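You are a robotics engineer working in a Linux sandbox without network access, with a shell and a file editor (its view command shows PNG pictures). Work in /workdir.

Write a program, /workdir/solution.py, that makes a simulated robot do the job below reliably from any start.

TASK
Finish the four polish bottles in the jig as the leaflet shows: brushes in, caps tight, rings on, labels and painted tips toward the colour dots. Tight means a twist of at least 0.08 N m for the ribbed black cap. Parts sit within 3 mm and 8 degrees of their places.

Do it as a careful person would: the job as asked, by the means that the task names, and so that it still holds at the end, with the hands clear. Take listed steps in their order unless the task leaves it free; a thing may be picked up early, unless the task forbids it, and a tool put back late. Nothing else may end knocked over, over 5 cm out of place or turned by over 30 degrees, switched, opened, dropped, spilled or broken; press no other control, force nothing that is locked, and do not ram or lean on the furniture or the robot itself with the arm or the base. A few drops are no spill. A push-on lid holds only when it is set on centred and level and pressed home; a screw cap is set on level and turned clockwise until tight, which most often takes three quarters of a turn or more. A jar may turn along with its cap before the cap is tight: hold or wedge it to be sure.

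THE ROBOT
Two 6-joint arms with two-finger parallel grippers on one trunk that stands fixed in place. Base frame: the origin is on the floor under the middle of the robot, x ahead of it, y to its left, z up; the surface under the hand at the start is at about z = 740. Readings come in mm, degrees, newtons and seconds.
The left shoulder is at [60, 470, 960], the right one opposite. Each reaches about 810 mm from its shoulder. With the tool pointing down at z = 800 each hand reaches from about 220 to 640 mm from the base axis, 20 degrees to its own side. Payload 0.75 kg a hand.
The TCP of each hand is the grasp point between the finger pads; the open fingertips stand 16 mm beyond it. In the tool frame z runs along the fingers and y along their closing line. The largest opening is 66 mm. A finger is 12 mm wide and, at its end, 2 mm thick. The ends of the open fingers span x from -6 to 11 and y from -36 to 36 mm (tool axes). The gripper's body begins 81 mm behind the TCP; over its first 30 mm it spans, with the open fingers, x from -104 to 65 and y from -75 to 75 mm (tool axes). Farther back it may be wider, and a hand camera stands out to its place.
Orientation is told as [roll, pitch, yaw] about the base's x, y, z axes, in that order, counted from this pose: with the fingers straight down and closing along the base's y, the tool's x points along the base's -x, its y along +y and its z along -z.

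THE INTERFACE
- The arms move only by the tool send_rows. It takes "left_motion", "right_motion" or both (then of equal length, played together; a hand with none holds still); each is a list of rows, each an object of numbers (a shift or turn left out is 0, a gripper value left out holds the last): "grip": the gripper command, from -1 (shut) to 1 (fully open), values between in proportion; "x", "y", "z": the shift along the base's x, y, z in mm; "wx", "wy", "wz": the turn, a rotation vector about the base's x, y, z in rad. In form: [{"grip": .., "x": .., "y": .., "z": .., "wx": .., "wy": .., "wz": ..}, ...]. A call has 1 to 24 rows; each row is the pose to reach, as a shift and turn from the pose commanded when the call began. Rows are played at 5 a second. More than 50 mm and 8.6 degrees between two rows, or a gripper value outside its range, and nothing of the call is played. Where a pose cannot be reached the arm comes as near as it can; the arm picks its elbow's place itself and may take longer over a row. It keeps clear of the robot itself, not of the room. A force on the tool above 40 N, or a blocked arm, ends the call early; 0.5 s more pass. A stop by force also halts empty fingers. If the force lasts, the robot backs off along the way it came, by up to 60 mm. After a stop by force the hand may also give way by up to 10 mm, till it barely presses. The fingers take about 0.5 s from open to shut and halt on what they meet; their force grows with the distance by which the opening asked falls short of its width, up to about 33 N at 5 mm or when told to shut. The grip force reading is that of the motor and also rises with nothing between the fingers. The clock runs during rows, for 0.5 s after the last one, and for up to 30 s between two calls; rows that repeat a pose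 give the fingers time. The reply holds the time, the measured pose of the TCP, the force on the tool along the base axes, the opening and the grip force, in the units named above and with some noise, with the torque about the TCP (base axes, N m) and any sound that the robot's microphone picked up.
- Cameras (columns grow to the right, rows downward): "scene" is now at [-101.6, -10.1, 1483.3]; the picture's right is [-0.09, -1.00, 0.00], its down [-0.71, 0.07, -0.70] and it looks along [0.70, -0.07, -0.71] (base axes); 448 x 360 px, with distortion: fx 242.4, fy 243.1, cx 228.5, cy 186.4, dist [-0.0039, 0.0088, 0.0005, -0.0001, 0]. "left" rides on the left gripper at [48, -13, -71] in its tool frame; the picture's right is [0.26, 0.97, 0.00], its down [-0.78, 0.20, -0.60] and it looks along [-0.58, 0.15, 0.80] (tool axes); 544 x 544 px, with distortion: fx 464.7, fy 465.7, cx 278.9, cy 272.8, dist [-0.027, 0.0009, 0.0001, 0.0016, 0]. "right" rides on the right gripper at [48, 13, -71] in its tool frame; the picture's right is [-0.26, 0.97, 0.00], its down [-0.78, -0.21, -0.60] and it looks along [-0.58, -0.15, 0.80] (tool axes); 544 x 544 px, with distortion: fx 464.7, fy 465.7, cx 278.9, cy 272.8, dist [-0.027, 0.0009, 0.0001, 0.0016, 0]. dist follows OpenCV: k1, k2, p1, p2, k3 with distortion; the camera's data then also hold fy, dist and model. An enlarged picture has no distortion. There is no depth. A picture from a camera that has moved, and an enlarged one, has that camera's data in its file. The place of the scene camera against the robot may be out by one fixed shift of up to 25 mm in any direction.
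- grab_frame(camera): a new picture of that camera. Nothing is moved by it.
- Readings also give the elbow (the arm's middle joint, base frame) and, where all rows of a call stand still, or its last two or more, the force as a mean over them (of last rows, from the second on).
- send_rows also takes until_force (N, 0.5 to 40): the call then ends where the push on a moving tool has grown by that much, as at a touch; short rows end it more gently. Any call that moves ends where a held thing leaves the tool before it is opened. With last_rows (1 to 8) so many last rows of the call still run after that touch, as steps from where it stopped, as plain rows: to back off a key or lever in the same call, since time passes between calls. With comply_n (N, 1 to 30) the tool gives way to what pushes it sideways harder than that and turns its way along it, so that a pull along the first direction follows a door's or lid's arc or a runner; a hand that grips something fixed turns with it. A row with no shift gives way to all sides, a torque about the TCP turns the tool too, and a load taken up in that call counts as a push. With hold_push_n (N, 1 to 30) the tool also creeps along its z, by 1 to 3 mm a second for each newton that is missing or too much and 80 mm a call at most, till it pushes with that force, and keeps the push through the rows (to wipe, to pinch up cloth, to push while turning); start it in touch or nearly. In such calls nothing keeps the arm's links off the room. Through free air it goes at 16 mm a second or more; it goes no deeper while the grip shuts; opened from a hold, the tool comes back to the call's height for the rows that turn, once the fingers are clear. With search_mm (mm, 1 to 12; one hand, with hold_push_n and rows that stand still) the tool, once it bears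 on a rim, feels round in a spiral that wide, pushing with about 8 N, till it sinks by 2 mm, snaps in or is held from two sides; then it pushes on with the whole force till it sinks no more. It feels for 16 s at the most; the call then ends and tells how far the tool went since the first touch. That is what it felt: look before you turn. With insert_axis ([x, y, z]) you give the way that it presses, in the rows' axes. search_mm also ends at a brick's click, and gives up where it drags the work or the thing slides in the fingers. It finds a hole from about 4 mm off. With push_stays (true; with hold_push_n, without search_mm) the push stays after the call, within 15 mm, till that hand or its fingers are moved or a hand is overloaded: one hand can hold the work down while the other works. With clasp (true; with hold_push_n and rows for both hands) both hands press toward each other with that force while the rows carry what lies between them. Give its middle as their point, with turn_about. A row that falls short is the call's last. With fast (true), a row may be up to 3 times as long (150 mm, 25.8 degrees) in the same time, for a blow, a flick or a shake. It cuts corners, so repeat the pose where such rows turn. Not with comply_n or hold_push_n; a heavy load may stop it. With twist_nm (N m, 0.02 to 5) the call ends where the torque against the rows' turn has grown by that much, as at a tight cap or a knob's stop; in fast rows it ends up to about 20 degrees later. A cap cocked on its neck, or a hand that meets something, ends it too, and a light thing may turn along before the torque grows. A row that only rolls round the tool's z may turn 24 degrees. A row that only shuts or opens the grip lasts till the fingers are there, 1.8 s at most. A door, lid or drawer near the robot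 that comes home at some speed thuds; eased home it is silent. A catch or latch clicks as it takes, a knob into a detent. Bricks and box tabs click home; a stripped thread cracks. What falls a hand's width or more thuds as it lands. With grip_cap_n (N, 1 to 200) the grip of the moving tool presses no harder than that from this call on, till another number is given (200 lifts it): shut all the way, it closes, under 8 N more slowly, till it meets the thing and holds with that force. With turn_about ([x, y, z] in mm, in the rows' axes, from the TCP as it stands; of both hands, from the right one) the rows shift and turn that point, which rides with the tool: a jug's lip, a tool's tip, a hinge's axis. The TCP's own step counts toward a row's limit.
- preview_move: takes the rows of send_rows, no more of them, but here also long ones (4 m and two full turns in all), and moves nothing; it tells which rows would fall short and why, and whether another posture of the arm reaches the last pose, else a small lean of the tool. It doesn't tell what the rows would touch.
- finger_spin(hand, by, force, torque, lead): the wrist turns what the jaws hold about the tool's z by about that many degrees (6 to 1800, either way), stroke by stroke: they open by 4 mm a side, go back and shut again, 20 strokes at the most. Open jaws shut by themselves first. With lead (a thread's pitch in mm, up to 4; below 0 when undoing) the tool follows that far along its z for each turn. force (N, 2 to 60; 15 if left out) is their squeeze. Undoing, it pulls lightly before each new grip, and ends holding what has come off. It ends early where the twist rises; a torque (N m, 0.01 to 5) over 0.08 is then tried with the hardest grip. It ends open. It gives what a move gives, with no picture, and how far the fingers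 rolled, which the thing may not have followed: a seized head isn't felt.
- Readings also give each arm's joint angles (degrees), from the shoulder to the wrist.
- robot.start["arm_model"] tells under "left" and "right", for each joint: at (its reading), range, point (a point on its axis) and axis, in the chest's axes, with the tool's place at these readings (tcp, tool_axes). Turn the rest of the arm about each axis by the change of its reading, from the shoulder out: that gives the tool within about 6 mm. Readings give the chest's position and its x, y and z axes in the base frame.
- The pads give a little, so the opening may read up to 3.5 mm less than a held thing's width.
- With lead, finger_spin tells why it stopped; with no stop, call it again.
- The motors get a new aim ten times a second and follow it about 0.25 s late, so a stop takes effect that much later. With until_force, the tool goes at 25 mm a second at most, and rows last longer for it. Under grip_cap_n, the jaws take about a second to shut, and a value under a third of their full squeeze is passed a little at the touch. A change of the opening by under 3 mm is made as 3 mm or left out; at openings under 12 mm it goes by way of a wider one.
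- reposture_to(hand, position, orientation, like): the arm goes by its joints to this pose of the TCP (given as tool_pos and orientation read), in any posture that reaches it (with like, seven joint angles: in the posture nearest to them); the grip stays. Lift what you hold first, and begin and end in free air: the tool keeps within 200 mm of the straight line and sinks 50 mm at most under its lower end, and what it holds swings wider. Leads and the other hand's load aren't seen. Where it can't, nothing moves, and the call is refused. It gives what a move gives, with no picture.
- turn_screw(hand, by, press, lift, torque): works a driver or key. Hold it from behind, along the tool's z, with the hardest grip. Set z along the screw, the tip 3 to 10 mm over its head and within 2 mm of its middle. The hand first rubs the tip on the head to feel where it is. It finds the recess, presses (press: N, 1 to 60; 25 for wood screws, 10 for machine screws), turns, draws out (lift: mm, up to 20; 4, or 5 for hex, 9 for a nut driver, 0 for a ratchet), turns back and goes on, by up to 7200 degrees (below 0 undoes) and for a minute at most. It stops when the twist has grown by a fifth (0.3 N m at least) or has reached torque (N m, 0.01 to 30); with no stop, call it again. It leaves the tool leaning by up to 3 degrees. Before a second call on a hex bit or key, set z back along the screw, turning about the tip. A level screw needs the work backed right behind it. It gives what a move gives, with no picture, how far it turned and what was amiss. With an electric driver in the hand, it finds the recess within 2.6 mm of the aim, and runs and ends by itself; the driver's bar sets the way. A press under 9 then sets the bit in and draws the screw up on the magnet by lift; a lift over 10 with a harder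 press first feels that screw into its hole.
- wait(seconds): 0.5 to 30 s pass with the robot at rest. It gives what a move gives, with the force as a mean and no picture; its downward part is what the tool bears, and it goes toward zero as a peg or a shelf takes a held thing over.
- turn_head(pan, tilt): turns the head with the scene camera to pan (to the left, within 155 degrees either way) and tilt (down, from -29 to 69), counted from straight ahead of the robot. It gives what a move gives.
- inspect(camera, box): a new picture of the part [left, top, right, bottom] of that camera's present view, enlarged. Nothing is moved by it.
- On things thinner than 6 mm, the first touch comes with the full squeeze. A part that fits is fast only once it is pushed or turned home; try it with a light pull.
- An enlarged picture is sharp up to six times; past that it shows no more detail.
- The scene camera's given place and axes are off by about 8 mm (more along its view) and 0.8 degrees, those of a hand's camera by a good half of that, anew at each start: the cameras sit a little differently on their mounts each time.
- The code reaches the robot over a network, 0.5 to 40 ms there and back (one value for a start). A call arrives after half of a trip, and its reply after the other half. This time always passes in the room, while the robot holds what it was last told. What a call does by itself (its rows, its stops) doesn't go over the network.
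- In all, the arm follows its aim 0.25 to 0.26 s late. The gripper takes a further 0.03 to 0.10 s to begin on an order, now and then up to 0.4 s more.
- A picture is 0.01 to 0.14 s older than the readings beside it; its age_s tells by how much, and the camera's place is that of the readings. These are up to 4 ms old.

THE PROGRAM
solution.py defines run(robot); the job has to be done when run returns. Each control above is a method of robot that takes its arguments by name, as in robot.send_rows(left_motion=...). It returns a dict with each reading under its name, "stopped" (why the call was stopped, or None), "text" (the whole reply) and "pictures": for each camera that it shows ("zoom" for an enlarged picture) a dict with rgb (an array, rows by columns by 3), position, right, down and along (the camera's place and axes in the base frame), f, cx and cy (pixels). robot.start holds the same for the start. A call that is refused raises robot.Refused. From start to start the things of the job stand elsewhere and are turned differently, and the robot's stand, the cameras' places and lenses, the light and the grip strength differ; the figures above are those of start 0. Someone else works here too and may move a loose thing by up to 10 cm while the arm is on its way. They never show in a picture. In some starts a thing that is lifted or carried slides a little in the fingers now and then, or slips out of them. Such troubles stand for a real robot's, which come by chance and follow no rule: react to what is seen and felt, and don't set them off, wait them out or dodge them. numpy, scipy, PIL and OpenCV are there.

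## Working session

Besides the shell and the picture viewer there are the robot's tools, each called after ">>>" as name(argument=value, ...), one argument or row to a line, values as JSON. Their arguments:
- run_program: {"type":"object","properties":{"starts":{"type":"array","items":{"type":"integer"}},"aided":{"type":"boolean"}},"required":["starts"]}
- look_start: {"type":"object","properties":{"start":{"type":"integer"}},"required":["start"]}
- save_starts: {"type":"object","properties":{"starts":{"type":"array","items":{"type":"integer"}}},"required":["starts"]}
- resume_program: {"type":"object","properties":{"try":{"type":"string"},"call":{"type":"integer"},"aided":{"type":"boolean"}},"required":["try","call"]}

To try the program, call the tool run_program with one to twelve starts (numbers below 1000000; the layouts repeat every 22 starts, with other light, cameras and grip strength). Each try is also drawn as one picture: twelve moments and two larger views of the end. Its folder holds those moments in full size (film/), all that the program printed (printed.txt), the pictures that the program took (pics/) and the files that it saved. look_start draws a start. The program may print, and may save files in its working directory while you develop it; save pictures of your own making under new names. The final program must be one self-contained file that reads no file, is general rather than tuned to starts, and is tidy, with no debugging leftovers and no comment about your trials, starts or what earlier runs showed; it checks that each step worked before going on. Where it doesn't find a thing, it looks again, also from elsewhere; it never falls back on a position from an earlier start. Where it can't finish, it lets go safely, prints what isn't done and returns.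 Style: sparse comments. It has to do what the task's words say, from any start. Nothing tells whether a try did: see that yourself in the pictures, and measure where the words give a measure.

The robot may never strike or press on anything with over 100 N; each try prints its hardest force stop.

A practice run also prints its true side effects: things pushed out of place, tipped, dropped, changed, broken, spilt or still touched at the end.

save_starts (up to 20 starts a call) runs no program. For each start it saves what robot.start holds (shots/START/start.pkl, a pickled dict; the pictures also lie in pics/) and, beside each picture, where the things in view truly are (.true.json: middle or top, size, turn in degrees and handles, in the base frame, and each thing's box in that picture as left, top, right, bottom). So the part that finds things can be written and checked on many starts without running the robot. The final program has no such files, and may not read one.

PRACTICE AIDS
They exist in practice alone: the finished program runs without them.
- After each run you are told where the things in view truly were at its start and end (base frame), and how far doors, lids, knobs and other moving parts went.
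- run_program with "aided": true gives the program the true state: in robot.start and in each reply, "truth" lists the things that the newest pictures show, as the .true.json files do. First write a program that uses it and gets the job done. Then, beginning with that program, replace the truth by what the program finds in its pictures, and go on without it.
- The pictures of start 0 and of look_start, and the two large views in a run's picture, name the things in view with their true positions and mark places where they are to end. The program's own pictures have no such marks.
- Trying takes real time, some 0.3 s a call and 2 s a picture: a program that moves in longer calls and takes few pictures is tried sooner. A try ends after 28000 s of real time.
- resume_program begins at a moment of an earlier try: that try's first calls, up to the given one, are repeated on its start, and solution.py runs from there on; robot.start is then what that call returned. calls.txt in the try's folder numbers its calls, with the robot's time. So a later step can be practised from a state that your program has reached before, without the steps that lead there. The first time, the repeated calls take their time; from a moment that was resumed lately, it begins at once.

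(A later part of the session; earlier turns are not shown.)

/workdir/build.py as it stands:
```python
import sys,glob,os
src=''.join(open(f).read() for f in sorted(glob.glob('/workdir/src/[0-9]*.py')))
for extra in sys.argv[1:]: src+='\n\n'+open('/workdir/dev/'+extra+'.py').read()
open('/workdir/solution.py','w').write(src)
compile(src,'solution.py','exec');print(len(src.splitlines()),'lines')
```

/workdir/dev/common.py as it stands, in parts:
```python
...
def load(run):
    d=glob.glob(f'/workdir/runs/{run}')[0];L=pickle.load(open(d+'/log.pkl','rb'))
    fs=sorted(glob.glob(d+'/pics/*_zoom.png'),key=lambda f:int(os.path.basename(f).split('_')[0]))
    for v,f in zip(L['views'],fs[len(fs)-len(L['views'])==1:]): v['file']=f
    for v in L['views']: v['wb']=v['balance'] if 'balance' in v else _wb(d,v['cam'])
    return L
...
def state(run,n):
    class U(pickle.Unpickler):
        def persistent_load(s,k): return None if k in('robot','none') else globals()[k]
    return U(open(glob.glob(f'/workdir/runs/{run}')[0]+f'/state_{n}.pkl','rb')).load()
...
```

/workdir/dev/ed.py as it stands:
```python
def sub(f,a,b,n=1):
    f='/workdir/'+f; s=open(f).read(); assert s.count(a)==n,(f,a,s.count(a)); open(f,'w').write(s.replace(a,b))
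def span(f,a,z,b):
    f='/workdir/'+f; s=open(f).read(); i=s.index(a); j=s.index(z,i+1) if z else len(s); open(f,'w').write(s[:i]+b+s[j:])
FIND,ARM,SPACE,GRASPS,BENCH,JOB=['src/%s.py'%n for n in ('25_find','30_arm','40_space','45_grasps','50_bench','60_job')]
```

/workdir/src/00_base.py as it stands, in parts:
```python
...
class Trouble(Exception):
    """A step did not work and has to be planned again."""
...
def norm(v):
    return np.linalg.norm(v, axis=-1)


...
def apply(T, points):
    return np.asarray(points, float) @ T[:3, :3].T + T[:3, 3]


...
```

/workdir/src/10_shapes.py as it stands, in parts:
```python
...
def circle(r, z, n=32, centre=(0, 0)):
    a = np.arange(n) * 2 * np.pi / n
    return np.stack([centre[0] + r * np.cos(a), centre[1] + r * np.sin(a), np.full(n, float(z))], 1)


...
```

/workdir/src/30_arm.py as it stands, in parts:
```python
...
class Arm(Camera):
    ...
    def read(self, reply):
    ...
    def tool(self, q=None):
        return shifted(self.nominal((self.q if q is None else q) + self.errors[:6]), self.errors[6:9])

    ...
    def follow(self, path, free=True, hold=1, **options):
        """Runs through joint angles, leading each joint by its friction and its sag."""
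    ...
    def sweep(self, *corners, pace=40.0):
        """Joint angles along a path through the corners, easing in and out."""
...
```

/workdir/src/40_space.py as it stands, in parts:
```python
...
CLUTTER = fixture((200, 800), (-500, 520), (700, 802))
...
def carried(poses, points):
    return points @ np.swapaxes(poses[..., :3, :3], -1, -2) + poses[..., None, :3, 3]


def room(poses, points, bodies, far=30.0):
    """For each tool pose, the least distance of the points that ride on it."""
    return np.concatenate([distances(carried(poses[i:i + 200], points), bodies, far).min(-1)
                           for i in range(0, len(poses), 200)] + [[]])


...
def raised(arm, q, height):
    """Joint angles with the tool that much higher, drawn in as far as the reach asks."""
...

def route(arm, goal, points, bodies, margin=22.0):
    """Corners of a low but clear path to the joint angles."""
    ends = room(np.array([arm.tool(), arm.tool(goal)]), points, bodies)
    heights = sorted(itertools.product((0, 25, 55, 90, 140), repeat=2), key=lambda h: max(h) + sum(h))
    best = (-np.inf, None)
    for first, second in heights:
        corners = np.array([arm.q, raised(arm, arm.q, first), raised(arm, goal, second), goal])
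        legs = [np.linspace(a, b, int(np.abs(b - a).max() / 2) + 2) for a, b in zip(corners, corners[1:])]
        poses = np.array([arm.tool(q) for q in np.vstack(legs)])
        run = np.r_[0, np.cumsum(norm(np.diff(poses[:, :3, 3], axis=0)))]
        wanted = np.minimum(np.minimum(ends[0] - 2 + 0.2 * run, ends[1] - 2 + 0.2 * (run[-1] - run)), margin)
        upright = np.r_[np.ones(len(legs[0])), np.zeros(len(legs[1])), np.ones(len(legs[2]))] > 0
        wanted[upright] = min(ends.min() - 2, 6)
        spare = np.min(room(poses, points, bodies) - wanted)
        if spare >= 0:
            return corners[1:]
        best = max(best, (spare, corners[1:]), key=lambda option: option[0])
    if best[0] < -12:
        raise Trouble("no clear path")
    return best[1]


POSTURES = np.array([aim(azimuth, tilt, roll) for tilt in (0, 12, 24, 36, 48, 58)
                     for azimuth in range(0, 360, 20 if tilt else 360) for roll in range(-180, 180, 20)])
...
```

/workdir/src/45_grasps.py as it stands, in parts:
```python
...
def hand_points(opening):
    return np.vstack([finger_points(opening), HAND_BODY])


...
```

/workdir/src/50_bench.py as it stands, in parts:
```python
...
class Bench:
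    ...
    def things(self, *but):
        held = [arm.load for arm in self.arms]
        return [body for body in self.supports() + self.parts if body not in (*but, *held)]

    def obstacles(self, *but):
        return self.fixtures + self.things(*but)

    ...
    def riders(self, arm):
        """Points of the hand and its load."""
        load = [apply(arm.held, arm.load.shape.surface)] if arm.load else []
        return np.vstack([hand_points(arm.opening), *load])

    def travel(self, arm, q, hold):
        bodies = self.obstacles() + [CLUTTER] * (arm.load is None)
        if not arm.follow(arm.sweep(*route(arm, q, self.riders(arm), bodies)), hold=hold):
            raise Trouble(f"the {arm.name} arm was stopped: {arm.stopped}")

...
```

```bash
cd /workdir && ls runs/035* | head -30; cat dev/log.py dev/trace.py; ./ln 035_start18 120 150
```

```text
runs/035_start0:
calls.txt
film
film.png
log.pkl
log.txt
pics
printed.txt
solution.py
state_1038.pkl
state_1079.pkl
state_113.pkl
state_1197.pkl
state_1230.pkl
state_1235.pkl
state_1258.pkl
state_1292.pkl
state_1295.pkl
state_1329.pkl
state_1333.pkl
state_1412.pkl
state_1416.pkl
state_1417.pkl
state_149.pkl
state_152.pkl
state_187.pkl
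state_190.pkl
state_206.pkl
state_211.pkl
state_228.pkl
import pickle, time, traceback, json, sys
np.set_printoptions(precision=2, suppress=True, linewidth=200)
LOG = dict(views=[], truth={}, n=0, t=0)
_out = open('log.txt', 'w')
_t0 = time.time()
def say(*a):
    print(f"[{LOG['n']} {LOG['t']:.0f}s v{len(LOG['views'])}]", *a, file=_out); _out.flush()
class Proxy:
    def __init__(s, robot):
        s.robot = robot; s.start = robot.start; s.Refused = robot.Refused; s.note(robot.start)
    def note(s, r):
        LOG['t'] = r.get('t', LOG['t'])
        if 'truth' in r: LOG['last'] = r['truth']
    def __getattr__(s, name):
        def call(**k):
            r = getattr(s.robot, name)(**k); LOG['n'] += 1; s.note(r)
            if name == 'send_rows': LOG.setdefault('moves', []).append((LOG['n'], {a: (b[-1] if a.endswith('motion') else b) for a, b in k.items()}, {a: b for a, b in r.items() if a not in ('pictures', 'text', 'truth')}))
            if r.get('stopped'): say('stopped:', r['stopped'])
            for l in r.get('text', '').splitlines():
                if 'sound' in l.lower() or 'hear' in l.lower(): say('text:', l[:200])
            return r
        return call
_look = Camera.look
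def look(self, *a, **k):
    v = _look(self, *a, **k); v.n = len(LOG['views'])
    d = dict(n=LOG['n'], cam=self.name, q=self.q, f=v.f, c=v.centre, T=v.T, opening=getattr(self, 'opening', None),
             tool=self.tool() if self.name != 'scene' else None, tag=sys._getframe(1).f_code.co_name, truth=LOG.get('last'), balance=self.balance)
    LOG['views'].append(d)
    return v
Camera.look = look
def record(view, f):
    if f is not None and f.count and hasattr(view, 'n'):
        m = f.source == 0; LOG['views'][view.n].setdefault('fits', []).append((f.shape.name, np.float32(view.project(f.points[m])), np.float32(f.good[m]), f.score))
_Fit = Fit.__init__
def _fit(self, views, *a, **k):
    _Fit(self, views, *a, **k)
    if sys._getframe(1).f_code.co_name not in ('at_rest', '<listcomp>', 'spot_board', 'fit_from', 'fit_at'): record(views[0], self)
Fit.__init__ = _fit
_detect = detect
def detect(views, *a, **k):
    f = _detect(views, *a, **k); record(views[0], f); return f
class _P(pickle.Pickler):
    def persistent_id(s, o):
        if isinstance(o, Proxy): return 'robot'
        if isinstance(o, (type, Shape)):
            for k, v in globals().items():
                if v is o and k[0] != '_' and (isinstance(o, Shape) or o.__module__ == Body.__module__): return k
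        if isinstance(o, View): return 'none'
class _U(pickle.Unpickler):
    def persistent_load(s, k): return s.robot if k == 'robot' else None if k == 'none' else globals()[k]
def save(B, name, quiet=False):
    with open(f"state_{LOG['n']}.pkl", 'wb') as f: _P(f).dump(B)
    if not quiet: say('==', name, 'real %.0f' % (time.time() - _t0)); dump()
def dump(): pickle.dump(LOG, open('log.pkl', 'wb'))
def restore(robot):
    """Resumes from the checkpoint named in dev/resume.txt if the robot's clock has run."""
    if robot.start['t'] < 1: return None
    run, n = open('/workdir/dev/resume.txt').read().split()
    u = _U(open(f'/workdir/runs/{run}/state_{n}.pkl', 'rb')); u.robot = robot; B = u.load(); LOG['n'] = int(n)
    for arm in B.arms: arm.read(robot.start)
    return B
def traced(cls, name, show=lambda self, a, k, r: ''):
    f = getattr(cls, name)
    def g(self, *a, **k):
        r = f(self, *a, **k)
        text = show(self, a, k, r)
        if text is not None: say(name, text)
        return r
    setattr(cls, name, g)
def brief(T): return f"({T[0,3]:.1f},{T[1,3]:.1f},{T[2,3]:.1f}) yaw {heading(T[:3,0]):.0f} tilt {angle(T[:3,2],Z):.1f}"
def nm(p): return f"{p.colour[:3]}-{p.kind}"
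def truth(name, near=None, within=25):
    return [(t['centre'], t['yaw'], t['tilt']) for t in LOG.get('last', []) if name in t['name'] and (near is None or norm(np.array(t['centre']) - near) < within)]
def true_of(p, within=30): return truth({'cap': 'ribbed', 'brush': 'bottle brush', 'ring': f'{p.colour} swatch', 'bottle': f'{p.colour} bottle'}[p.kind], p.at, within if p.kind in ('cap', 'brush') else 999)
traced(Bench, 'find_jig', lambda s, a, k, r: brief(s.jig.T) + f' remote {remoteness(state_of(s.jig.T)):.0f} {truth("capping")}')
traced(Bench, 'sight_jig', lambda s, a, k, r: (f'{a[0].camera.name} FAILED' if not r else None if r.score > .7 and norm(gap(r.T, s.jig.T, apply(r.T, POCKETS[2]))[:3]) < 4 else f'{a[0].camera.name} {r.score:.2f} n{r.count} res {gap(r.T,s.jig.T)}'))
traced(Bench, 'find_boards', lambda s, a, k, r: ' | '.join(brief(b.T) for b in s.boards) + f' racked {sum(p.racked for p in s.parts)}')
traced(Bench, 'survey', lambda s, a, k, r: f'missing {[(x.name,x.tone,n) for x,n in s.missing()]}')
traced(Bench, 'search', lambda s, a, k, r: f'missing {[(x.name,x.tone,n) for x,n in s.missing()]}')
traced(Bench, 'locate', lambda s, a, k, r: f'{nm(a[0])} {brief(a[0].T)} views {len(a[0].views)} oriented {a[0].oriented} {true_of(a[0])}')
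traced(Job, 'pull', lambda s, a, k, r: f'{a[0].name} slot {a[1]} to {a[2]}')
traced(Job, 'plan', lambda s, a, k, r: f'{nm(a[0])} {r.arm.name} final {r.final} cost {r.cost:.1f} w {r.width} open {r.opening:.0f} tilt {angle((a[0].T@r.reach)[:3,2],-Z):.0f}/{angle((r.target@r.grasp)[:3,2],-Z):.0f} to {brief(r.target)}')
traced(Job, 'pick', lambda s, a, k, r: f'{nm(a[0])} {brief(a[0].T)} opening {a[1].arm.opening} held {gap(a[1].arm.held,inv(a[1].grasp))[:3]}')
_sl = Job.sight_load
def sl(self, arm, view, *a):
    h = arm.held; r = _sl(self, arm, view, *a); record(view, r); d = gap(arm.held, h)
    say('sight_load', (f'{r.score:.2f} n{r.count} {np.round(d,1)}' + ' SLID' * bool(norm(d[:3]) > 4 or norm(d[3:]) > 6) if r else 'NONE'), view.camera.name * (view.camera is not arm))
    if a: say('  load tilt %.1f' % angle((arm.tool() @ arm.held)[:3, 2], Z), (arm.tool() @ arm.held)[:3, 3], truth({'cap': 'ribbed', 'brush': 'bottle brush'}.get(arm.load.kind, arm.load.colour), arm.tool()[:3, 3], 50))
    return r
Job.sight_load = sl
traced(Job, 'lower', lambda s, a, k, r: f'short {r:.1f} miss {np.round(a[0].miss(a[1],a[2]),1)} F {a[0].force}')
traced(Job, 'rock', lambda s, a, k, r: str(r))
traced(Job, 'sight_stack', lambda s, a, k, r: 'FAILED' if r is None else None if norm((inv(s.jig.T)@r)[:3,3]-POCKETS[a[1]]-Z*8) < 2 else f'off jig {(inv(s.jig.T)@r)[:3,3]-POCKETS[a[1]]} yaw {heading((inv(s.jig.T)@r)[:3,0]):.1f}')
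traced(Job, 'confirm', lambda s, a, k, r: f'OK {nm(a[0])} {a[0].slot} {true_of(a[0])} jig {truth("capping")}')
_nudge = Arm.nudge
def nudge(self, step, point=PAD, rows=1):
    T = self.tool(); r = _nudge(self, step, point, rows)
    if LOG.get('fine'): say('   ', sys._getframe(1).f_code.co_name, 'step', step[:3], 'went', gap(self.tool(), T, apply(T, point))[:3], 'push %.1f' % self.push(), 'F', self.force)
    return r
Arm.nudge = nudge
_settle = Arm.settle
def settle(self, T, point=PAD, *a, **k):
    n = LOG['n']; _settle(self, T, point, *a, **k); m = self.miss(T, point)
    if norm(m[:2]) > 1.3 or LOG.get('fine'): say('settle', LOG['n'] - n, np.round(m, 1))
Arm.settle = settle
traced(Job, 'sight_cap', lambda s, a, k, r: f'height {r[1]:.1f} truth {truth("ribbed", r[0]+Z*35)} jig {truth("capping")}')
_screw = Job.screw
def screw(self, arm, at):
    n = LOG['n']; r = _screw(self, arm, at)
    tw = [m[2][arm.name + '_moment'][2] for m in LOG['moves'] if m[0] > n]
    say('screw', '%.2f' % r, 'calls', len(tw), 'idle', tw[:5], 'median %.2f' % np.median(tw), 'last', tw[-9:]); return r
Job.screw = screw
traced(Job, 'stroke', lambda s, a, k, r: f'{r:.2f} q5 {a[0].q[5]:.0f}' if r else None)
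_attempt = Job.attempt
def attempt(self, action, *a):
    try: r = _attempt(self, action, *a)
    except Exception: dump(); say('CRASH', traceback.format_exc()); raise
    if not r: say('TROUBLE', action.__name__, [x for x in a if isinstance(x, (str, int))], self.trouble)
    save(self, f'{action.__name__} {[x for x in a if isinstance(x, (str, int))]}', quiet=r and action.__name__ == 'advance' and not self.finished(*a))
    return r
Job.attempt = attempt
_Job, _run = Job, run
def run(robot):
    global Job
    robot = Proxy(robot); B = restore(robot)
    if B:
        for p in B.parts: p.views = []
        B.prepare = lambda: None
        _init = _Job.__init__
        _Job.__init__ = lambda self, robot: self.__dict__.update({k: v for k, v in B.__dict__.items() if k != 'prepare'})
        _Job.prepare = lambda self: None
    _run(robot); say('END real %.0f cpu %.0f' % (time.time() - _t0, time.process_time())); dump()
[130 234s v40] == bring_jig [] real 108
[135 246s v42] locate bla-cap (525.7,-121.7,758.7) yaw -79 tilt 120.0 views 2 oriented True [([518.0, -121.0, 757.0], 118.0, 120)]
[135 246s v42] plan bla-cap right final False cost 8.9 w 19.8 open 36 tilt 31/15 to (320.0,-265.0,749.9) yaw -36 tilt 90.0
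[139 260s v43] TROUBLE secure [] the cap has moved
[139 260s v43] == secure [] real 119
[143 268s v45] find_jig (311.0,-5.5,765.0) yaw 80 tilt 0.0 remote 16 [([305.0, -5.0, 752.0], 80.0, 0)]
[150 286s v48] locate pin-bottle (637.7,441.0,769.5) yaw 135 tilt 16.8 views 3 oriented True [([630.0, 441.0, 768.0], 135.0, 17)]
[150 286s v48] plan pin-bottle left final True cost 2.6 w 28.0 open 44 tilt 32/18 to (289.1,-111.3,773.0) yaw 80 tilt 0.0
```

```bash
cd /workdir && cat > /tmp/a.py <<'E'
exec(open('/workdir/dev/common.py').read())
L=load('035_start18')
for n,o,r in L['moves']:
    if 128<=n<=140:
        print(n,{k:(v if not isinstance(v,dict) else {a:round(b,2) for a,b in v.items()}) for k,v in o.items()}); print('    ',r['right_tool_pos'],r['right_orientation'],r['right_joint angles'],r['right_contact_force'],r['right_opening'])
for i in (40,41,42):
    v=L['views'][i]; print(i,v['n'],v['tag'],v['cam'],v['q'])
    for t in v['truth']:
        if any(k in t['name'] for k in('rack','brush','board','ribbed')): print('   ',t['name'],t['centre'],t['yaw'],t['tilt'])
E
python3 /tmp/a.py; sed -n 128,142p runs/035_start18/calls.txt | cut -c1-200; ./vw 035_start18 40-42 3 1
```

```text
129 {'right_motion': {'x': 12.77, 'y': -21.12, 'z': -2.06, 'wx': 0.33, 'wy': 0.26, 'wz': -0.27, 'grip': 1.0}}
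     [258.6, -99.0, 878.5] [-22.9, -4.0, 97.0] [70.6, 13.4, 0.0, 112.5, -27.7, 43.6, -7.1] [2.4, 8.8, -1.7] 66.1
131 {'right_motion': {'x': 185.66, 'y': -54.92, 'z': -26.07, 'wx': 0.68, 'wy': 0.58, 'wz': -1.57, 'grip': 1.0}}
     [438.7, -153.1, 854.2] [21.3, -9.1, -4.5] [35.7, 24.2, 0.0, 100.7, 18.1, 35.9, 25.5] [-6.8, -4.8, 1.0] 66.1
133 {'right_motion': {'x': 120.81, 'y': 0.81, 'z': 24.29, 'wx': 0.26, 'wy': 1.1, 'wz': -1.65, 'grip': 1.0}}
     [562.1, -151.5, 877.9] [-20.0, 28.6, -116.8] [21.6, 50.3, 0.0, 51.8, 35.3, 73.7, 124.3] [-10.4, -3.3, 1.0] 66.1
134 {'right_motion': {'x': 7.99, 'y': -5.25, 'z': 3.12, 'wx': 0.01, 'wy': 0.13, 'wz': -0.13, 'grip': 1.0}}
     [570.0, -156.3, 879.6] [-27.3, 25.0, -128.1] [20.3, 53.1, 0.0, 46.9, 37.1, 77.4, 134.7] [-15.4, -5.7, 0.3] 66.1
136 {'right_motion': {'x': -49.57, 'y': 29.72, 'z': -58.15, 'wx': -0.2, 'wy': -0.73, 'wz': 1.9, 'grip': 1.0}}
     [522.3, -131.7, 823.7] [2.3, 5.1, -7.7] [34.4, 57.2, 0.0, 42.4, 5.2, 82.7, 41.4] [-10.1, -6.2, 1.5] 66.1
137 {'right_motion': {'x': -21.97, 'y': 30.56, 'z': 6.1, 'wx': -0.58, 'wy': 0.11, 'wz': 2.02, 'grip': 1.0}}
     [500.8, -100.6, 828.5] [-10.0, 28.9, 107.5] [49.9, 61.7, 0.0, 37.7, -29.7, 88.1, -57.2] [-9.8, -11.9, 0.7] 66.1
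138 {'right_motion': {'x': -1.42, 'y': -0.31, 'z': -28.26, 'wx': -0.03, 'wy': 0.01, 'wz': 0.03, 'grip': 1.0}}
     [501.9, -100.8, 803.2] [-9.0, 30.1, 110.1] [50.0, 64.1, 0.0, 38.2, -30.6, 85.8, -58.1] [-1.1, -1.7, 2.2] 66.1
140 {'right_motion': {'x': 1.02, 'y': 2.76, 'z': 72.17, 'wx': 0.03, 'wy': -0.01, 'wz': 0.01, 'grip': 1.0}}
     [500.2, -98.9, 857.1] [-8.9, 30.0, 110.3] [50.2, 60.6, 0.0, 34.7, -30.4, 91.9, -61.5] [8.2, 10.4, -3.4] 66.1
40 132 watch right [ 35.69  24.14 100.73  18.15  35.84  25.52]
    bottle brush [527.0, -159.0, 778.0] -90.0 0
    bottle brush [593.0, -159.0, 778.0] -90.0 0
    bottle brush [659.0, -159.0, 778.0] -90.0 0
    bottle brush [725.0, -159.0, 778.0] -90.0 0
    ribbed black cap [518.0, -121.0, 757.0] 118.0 120
    ribbed black cap [562.0, -249.0, 758.0] 118.0 90
    ribbed black cap [465.0, -244.0, 750.0] -159.0 90
41 135 watch right [ 20.3   53.15  46.79  37.    77.44 134.76]
    bottle brush [527.0, -159.0, 778.0] -90.0 0
    bottle brush [593.0, -159.0, 778.0] -90.0 0
    bottle brush [659.0, -159.0, 778.0] -90.0 0
    bottle brush [725.0, -159.0, 778.0] -90.0 0
    ribbed black cap [518.0, -121.0, 757.0] 118.0 120
    ribbed black cap [562.0, -249.0, 758.0] 118.0 90
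    ribbed black cap [465.0, -244.0, 750.0] -159.0 90
42 139 pick right [ 50.01  64.12  38.11 -30.58  85.87 -58.05]
    bottle brush [532.0, -157.0, 778.0] -93.0 0
    bottle brush [598.0, -158.0, 778.0] -91.0 0
    bottle brush [664.0, -158.0, 778.0] -91.0 0
    bottle brush [730.0, -159.0, 778.0] -91.0 0
    ribbed black cap [619.0, -5.0, 750.0] 55.0 90
    ribbed black cap [566.0, -247.0, 758.0] 117.0 90
    ribbed black cap [465.0, -244.0, 750.0] -159.0 90
128 231.9 s inspect
129 234.2 s send_rows
130 234.2 s inspect
131 238.9 s send_rows
132 238.9 s inspect
133 245.0 s send_rows
134 246.5 s send_rows
135 246.5 s inspect
136 253.7 s send_rows
137 259.0 s send_rows
138 260.4 s send_rows
139 260.4 s inspect
140 262.9 s send_rows
141 267.8 s send_rows
142 267.8 s inspect
```

View /workdir/m1.png

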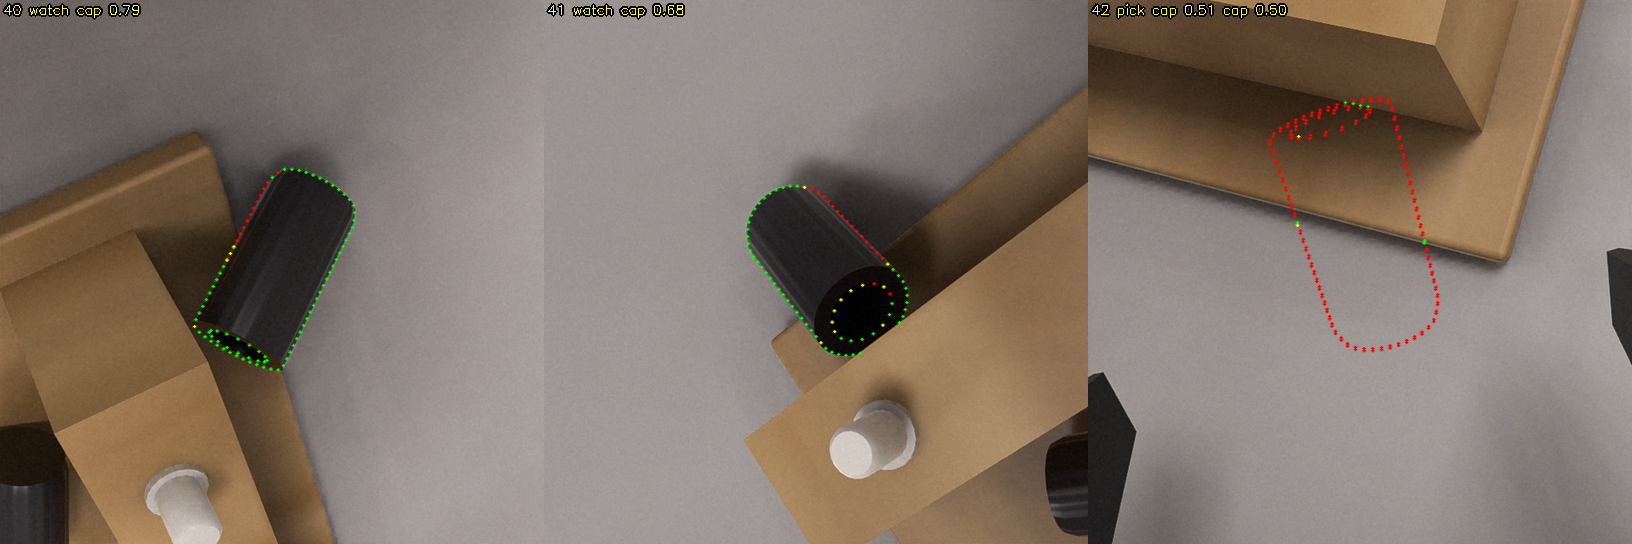

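```bash
cd /workdir && cat > /tmp/a.py <<'E'
exec(open('/workdir/dev/common.py').read())
L=load('035_start18')
B=state('035_start18',139)
arm=B.right
print(arm.errors)
for b in B.things(): print(b.shape.name,b.at)
q0=L['views'][41]['q']; q1=L['views'][42]['q']
arm.q=q0
bodies=B.obstacles()+[CLUTTER]
pts=hand_points(66)
c=route(arm,q1,pts,bodies); print(c)
path=arm.sweep(*c)
for q in path[::2]:
    T=arm.tool(q); P=apply(T,pts)
    print(q, T[:3,3], 'low %.0f'%P[:,2].min(), room(T[None],pts,bodies), room(T[None],pts,B.obstacles()))
for n,o,r in L['moves']:
    if 136<=n<=138:
        arm.read(r); T=arm.tool(); P=apply(T,pts); print(n,arm.q,T[:3,3],P[:,2].min())
E
python3 /tmp/a.py
```

```text
[ 0.07  0.4  -0.42 -0.5  -1.45 -2.57  0.    0.42  1.47  1.3   3.81 -0.9   0.13 -0.14 -0.12]
board [644.05 353.18 748.  ]
board [ 637.82 -198.19  748.  ]
jig [311.18  -5.54 765.  ]
brush [ 538.93 -161.89  777.4 ]
brush [ 604.93 -162.09  777.4 ]
brush [ 670.93 -162.3   777.4 ]
brush [ 736.93 -162.5   777.4 ]
bottle [641.13 443.91 767.28]
bottle [743.95 281.75 771.68]
bottle [634.65 278.21 772.1 ]
ring [550.46 431.74 749.46]
ring [550.79 384.92 752.85]
ring [549.31 335.26 753.1 ]
cap [ 557.81 -195.97  758.08]
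cap [ 570.96 -253.29  757.71]
cap [ 471.75 -246.58  749.73]
cap [ 525.68 -121.71  758.66]
bottle [616.77 333.74 771.4 ]
ring [667.24 366.43 753.19]
[[ 20.3   53.15  46.79  37.    77.44 134.76]
 [ 50.01  62.12  37.24 -30.46  88.32 -59.53]
 [ 50.01  64.12  38.11 -30.58  85.87 -58.05]]
[ 20.8   53.31  46.63  35.85  77.63 131.44] [ 573.5  -153.73  875.37] low 850 [30.] [30.]
[ 23.09  54.    45.9   30.66  78.47 116.49] [ 563.58 -147.87  862.82] low 842 [30.] [30.]
[25.63 54.76 45.08 24.89 79.39 99.89] [ 553.64 -142.54  850.42] low 834 [30.] [30.]
[28.17 55.53 44.26 19.13 80.32 83.28] [ 544.89 -138.16  839.76] low 822 [19.84] [26.41]
[30.71 56.3  43.45 13.36 81.25 66.68] [ 537.33 -134.4   830.93] low 812 [9.55] [18.3]
[33.25 57.06 42.63  7.59 82.18 50.07] [ 530.92 -130.94  824.01] low 805 [3.33] [11.95]
[35.79 57.83 41.81  1.83 83.11 33.46] [ 525.56 -127.48  819.06] low 803 [0.74] [4.9]
[38.33 58.6  41.   -3.94 84.04 16.86] [ 521.12 -123.73  816.1 ] low 797 [-4.77] [1.64]
[40.87 59.36 40.18 -9.71 84.97  0.25] [ 517.39 -119.42  815.15] low 793 [-8.68] [6.]
[ 43.41  60.13  39.36 -15.47  85.9  -16.36] [ 514.17 -114.34  816.19] low 792 [-9.54] [17.96]
[ 45.95  60.9   38.55 -21.24  86.83 -32.96] [ 511.18 -108.29  819.18] low 795 [-6.64] [30.]
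[ 48.49  61.66  37.73 -27.01  87.76 -49.57] [ 508.15 -101.11  824.06] low 802 [0.43] [30.]
[ 50.01  63.45  37.82 -30.54  86.68 -58.54] [506.28 -96.15 811.2 ] low 792 [-9.97] [30.]
136 [34.41 57.25 42.3   5.17 82.72 41.46] [ 527.79 -128.88  823.01] 805.102824250776
137 [ 49.86  61.62  37.88 -29.69  87.95 -57.16] [505.22 -96.08 828.26] 808.3875967240958
138 [ 50.01  64.12  38.11 -30.58  85.87 -58.05] [506.19 -96.23 802.87] 783.6981570783166
```

```bash
cd /workdir && cat > /tmp/e.py <<'E'
exec(open('/workdir/dev/ed.py').read())
span(SPACE,'def route(','POSTURES =','''def route(arm, goal, points, groups, margin=22.0):
    """Corners of a low path to the joint angles that keeps clear of each group of bodies."""
    def rooms(poses):
        return np.array([room(poses, points, bodies) for bodies in groups])

    start, end = rooms(np.array([arm.tool(), arm.tool(goal)])).T[..., None] - 2
    heights = sorted(itertools.product((0, 25, 55, 90, 140), repeat=2), key=lambda h: max(h) + sum(h))
    best = (-np.inf, None)
    for first, second in heights:
        corners = np.array([arm.q, raised(arm, arm.q, first), raised(arm, goal, second), goal])
        legs = [np.linspace(a, b, int(np.abs(b - a).max() / 2) + 2) for a, b in zip(corners, corners[1:])]
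        poses = np.array([arm.tool(q) for q in np.vstack(legs)])
        run = np.r_[0, np.cumsum(norm(np.diff(carried(poses, circle(36, 16, 4)), axis=0)).max(1))]
        wanted = np.minimum(np.minimum(start + 0.25 * run, end + 0.25 * (run[-1] - run)), margin)
        upright = np.r_[np.ones(len(legs[0])), np.zeros(len(legs[1])), np.ones(len(legs[2]))] > 0
        wanted[:, upright] = np.minimum(np.minimum(start, end), 6)
        spare = np.min(rooms(poses) - wanted)
        if spare >= 0:
            return corners[1:]
        best = max(best, (spare, corners[1:]), key=lambda option: option[0])
    if best[0] < -12:
        raise Trouble("no clear path")
    return best[1]


''')
sub(BENCH,'''        bodies = self.obstacles() + [CLUTTER] * (arm.load is None)
        if not arm.follow(arm.sweep(*route(arm, q, self.riders(arm), bodies)), hold=hold):''','''        groups = [self.obstacles()] + [[CLUTTER]] * (arm.load is None)
        if not arm.follow(arm.sweep(*route(arm, q, self.riders(arm), groups)), hold=hold):''')
E
python3 /tmp/e.py; sed -i 's/c=route(arm,q1,pts,bodies)/c=route(arm,q1,pts,[B.obstacles(),[CLUTTER]])/' /tmp/a.py; python3 /tmp/a.py | tail -24; grep -n "route(" src/*.py
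```

```text
cap [ 471.75 -246.58  749.73]
cap [ 525.68 -121.71  758.66]
bottle [616.77 333.74 771.4 ]
ring [667.24 366.43 753.19]
[[ 20.3   51.97  44.24  36.51  80.45 137.02]
 [ 50.01  60.4   34.89 -30.41  91.82 -61.62]
 [ 50.01  64.12  38.11 -30.58  85.87 -58.05]]
[ 20.3   52.08  44.48  36.56  80.17 136.81] [ 575.87 -155.16  901.  ] low 874 [30.] [30.]
[ 22.43  52.58  43.57  31.71  81.27 122.77] [ 566.92 -149.43  891.62] low 870 [30.] [30.]
[ 24.85  53.27  42.81  26.25  82.19 106.57] [ 557.66 -143.96  879.7 ] low 862 [30.] [30.]
[27.28 53.95 42.04 20.79 83.12 90.36] [ 549.37 -139.4   869.35] low 852 [30.] [30.]
[29.7  54.64 41.28 15.33 84.05 74.16] [ 542.06 -135.48  860.67] low 841 [30.] [30.]
[32.12 55.33 40.52  9.88 84.98 57.96] [ 535.69 -131.95  853.72] low 834 [30.] [30.]
[34.55 56.01 39.76  4.42 85.9  41.76] [ 530.21 -128.55  848.54] low 831 [27.36] [27.36]
[36.97 56.7  38.99 -1.04 86.83 25.55] [ 525.5  -125.04  845.18] low 828 [26.07] [26.83]
[39.4  57.39 38.23 -6.5  87.76  9.35] [ 521.42 -121.21  843.65] low 823 [21.41] [28.45]
[ 41.82  58.07  37.47 -11.96  88.69  -6.85] [ 517.81 -116.85  843.93] low 821 [19.1] [30.]
[ 44.24  58.76  36.7  -17.42  89.61 -23.05] [ 514.45 -111.79  846.01] low 822 [19.87] [30.]
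[ 46.67  59.45  35.94 -22.88  90.54 -39.26] [ 511.13 -105.9   849.83] low 826 [24.26] [30.]
[ 49.09  60.13  35.18 -28.34  91.47 -55.46] [507.62 -99.08 855.34] low 835 [30.] [30.]
[ 50.01  63.47  37.55 -30.55  86.9  -58.67] [506.51 -95.97 812.46] low 793 [-8.71] [30.]
136 [34.41 57.25 42.3   5.17 82.72 41.46] [ 527.79 -128.88  823.01] 805.102824250776
137 [ 49.86  61.62  37.88 -29.69  87.95 -57.16] [505.22 -96.08 828.26] 808.3875967240958
138 [ 50.01  64.12  38.11 -30.58  85.87 -58.05] [506.19 -96.23 802.87] 783.6981570783166
src/40_space.py:55:def route(arm, goal, points, groups, margin=22.0):
src/50_bench.py:60:        if not arm.follow(arm.sweep(*route(arm, q, self.riders(arm), groups)), hold=hold):
```

```bash
cd /workdir && ls runs | head -20; ls runs/001*/pics | head -20; ls pics | head; ls runs/002*/pics | head -20; df -h . | tail -1
```

```text
002_start1
004_start0
005_start0
005_start1
005_start2
005_start3
006_start0
007_start12
007_start14
007_start19
007_start3
008_start0
009_start15
009_start3
010_start13
010_start20
010_start4
010_start6
011_start21
012_start21
000_left.json
000_left.png
000_right.json
000_right.png
000_scene.json
000_scene.png
/dev/vda        252G  5.3G   76G   7% /ls: cannot access 'runs/001*/pics': No such file or directory
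```

```bash
cd /workdir && ls runs/002*/pics | head -30; ls runs/004*/pics | head -30; cat > solution.py <<'E'
def run(robot):
    import numpy as np
    p = robot.start["pictures"]["scene"]
    def px(P):
        d = np.array(P) - p["position"]
        z = d @ p["along"]
        return p["cx"] + p["f"] * (d @ p["right"]) / z, p["cy"] + p["f"] * (d @ p["down"]) / z
    print(px((850, 0, 800)))
    for box in ([150, 100, 300, 220], [170, 120, 245, 180], [220, 120, 295, 180], [120, 120, 195, 180]):
        robot.inspect(camera="scene", box=box)
E
echo
```

```text
000_left.json
000_left.png
000_right.json
000_right.png
000_scene.json
000_scene.png
000_left.json
000_left.png
000_right.json
000_right.png
000_scene.json
000_scene.png
002_zoom.json
002_zoom.png
003_zoom.json
003_zoom.png
004_zoom.json
004_zoom.png
005_zoom.json
005_zoom.png
006_zoom.json
006_zoom.png
007_zoom.json
007_zoom.png
008_zoom.json
008_zoom.png
009_zoom.json
009_zoom.png
010_left.json
010_left.png
```

View /workdir/start0/pics/000_scene.png

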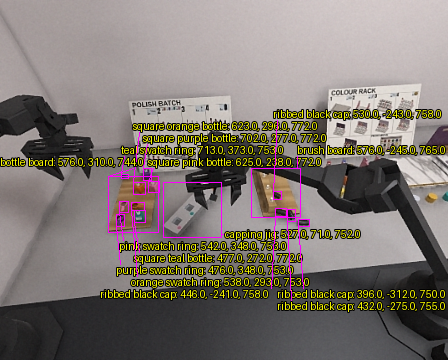

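```bash
cd /workdir && python3 - <<'E'
import cv2,glob,numpy as np
fs=sorted(glob.glob('runs/004_start0/pics/00[2-9]_zoom.png'))
ims=[cv2.resize(cv2.imread(f),(448,360)) for f in fs]
cv2.imwrite('m1.png',np.vstack([np.hstack(ims[:4]),np.hstack(ims[4:8])]))
E
```

```text
(no output)
```

View /workdir/m1.png

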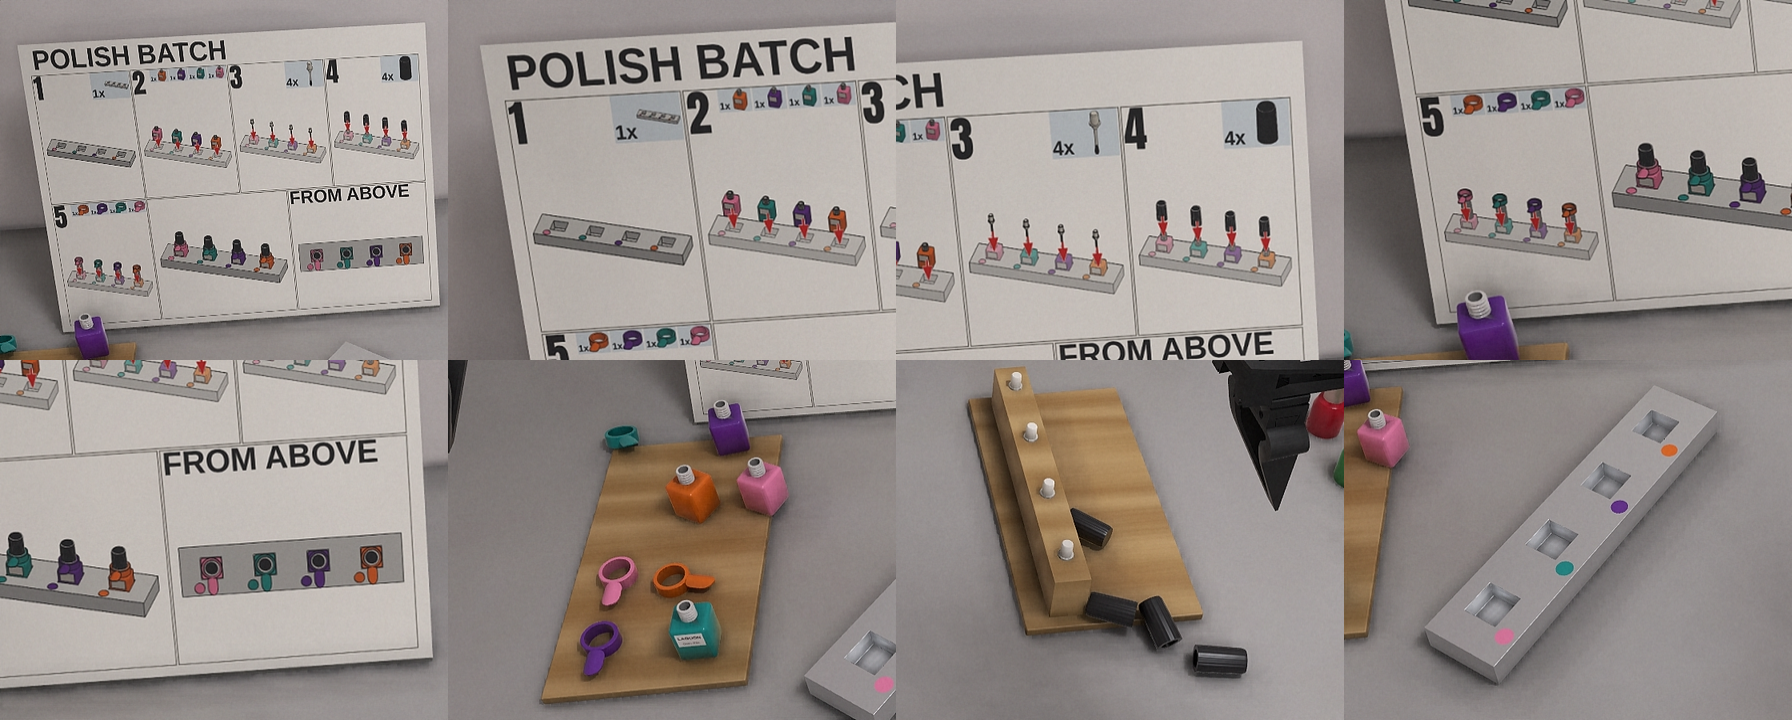

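```bash
cd /workdir && python3 build.py log trace
```

```text
2427 lines
```

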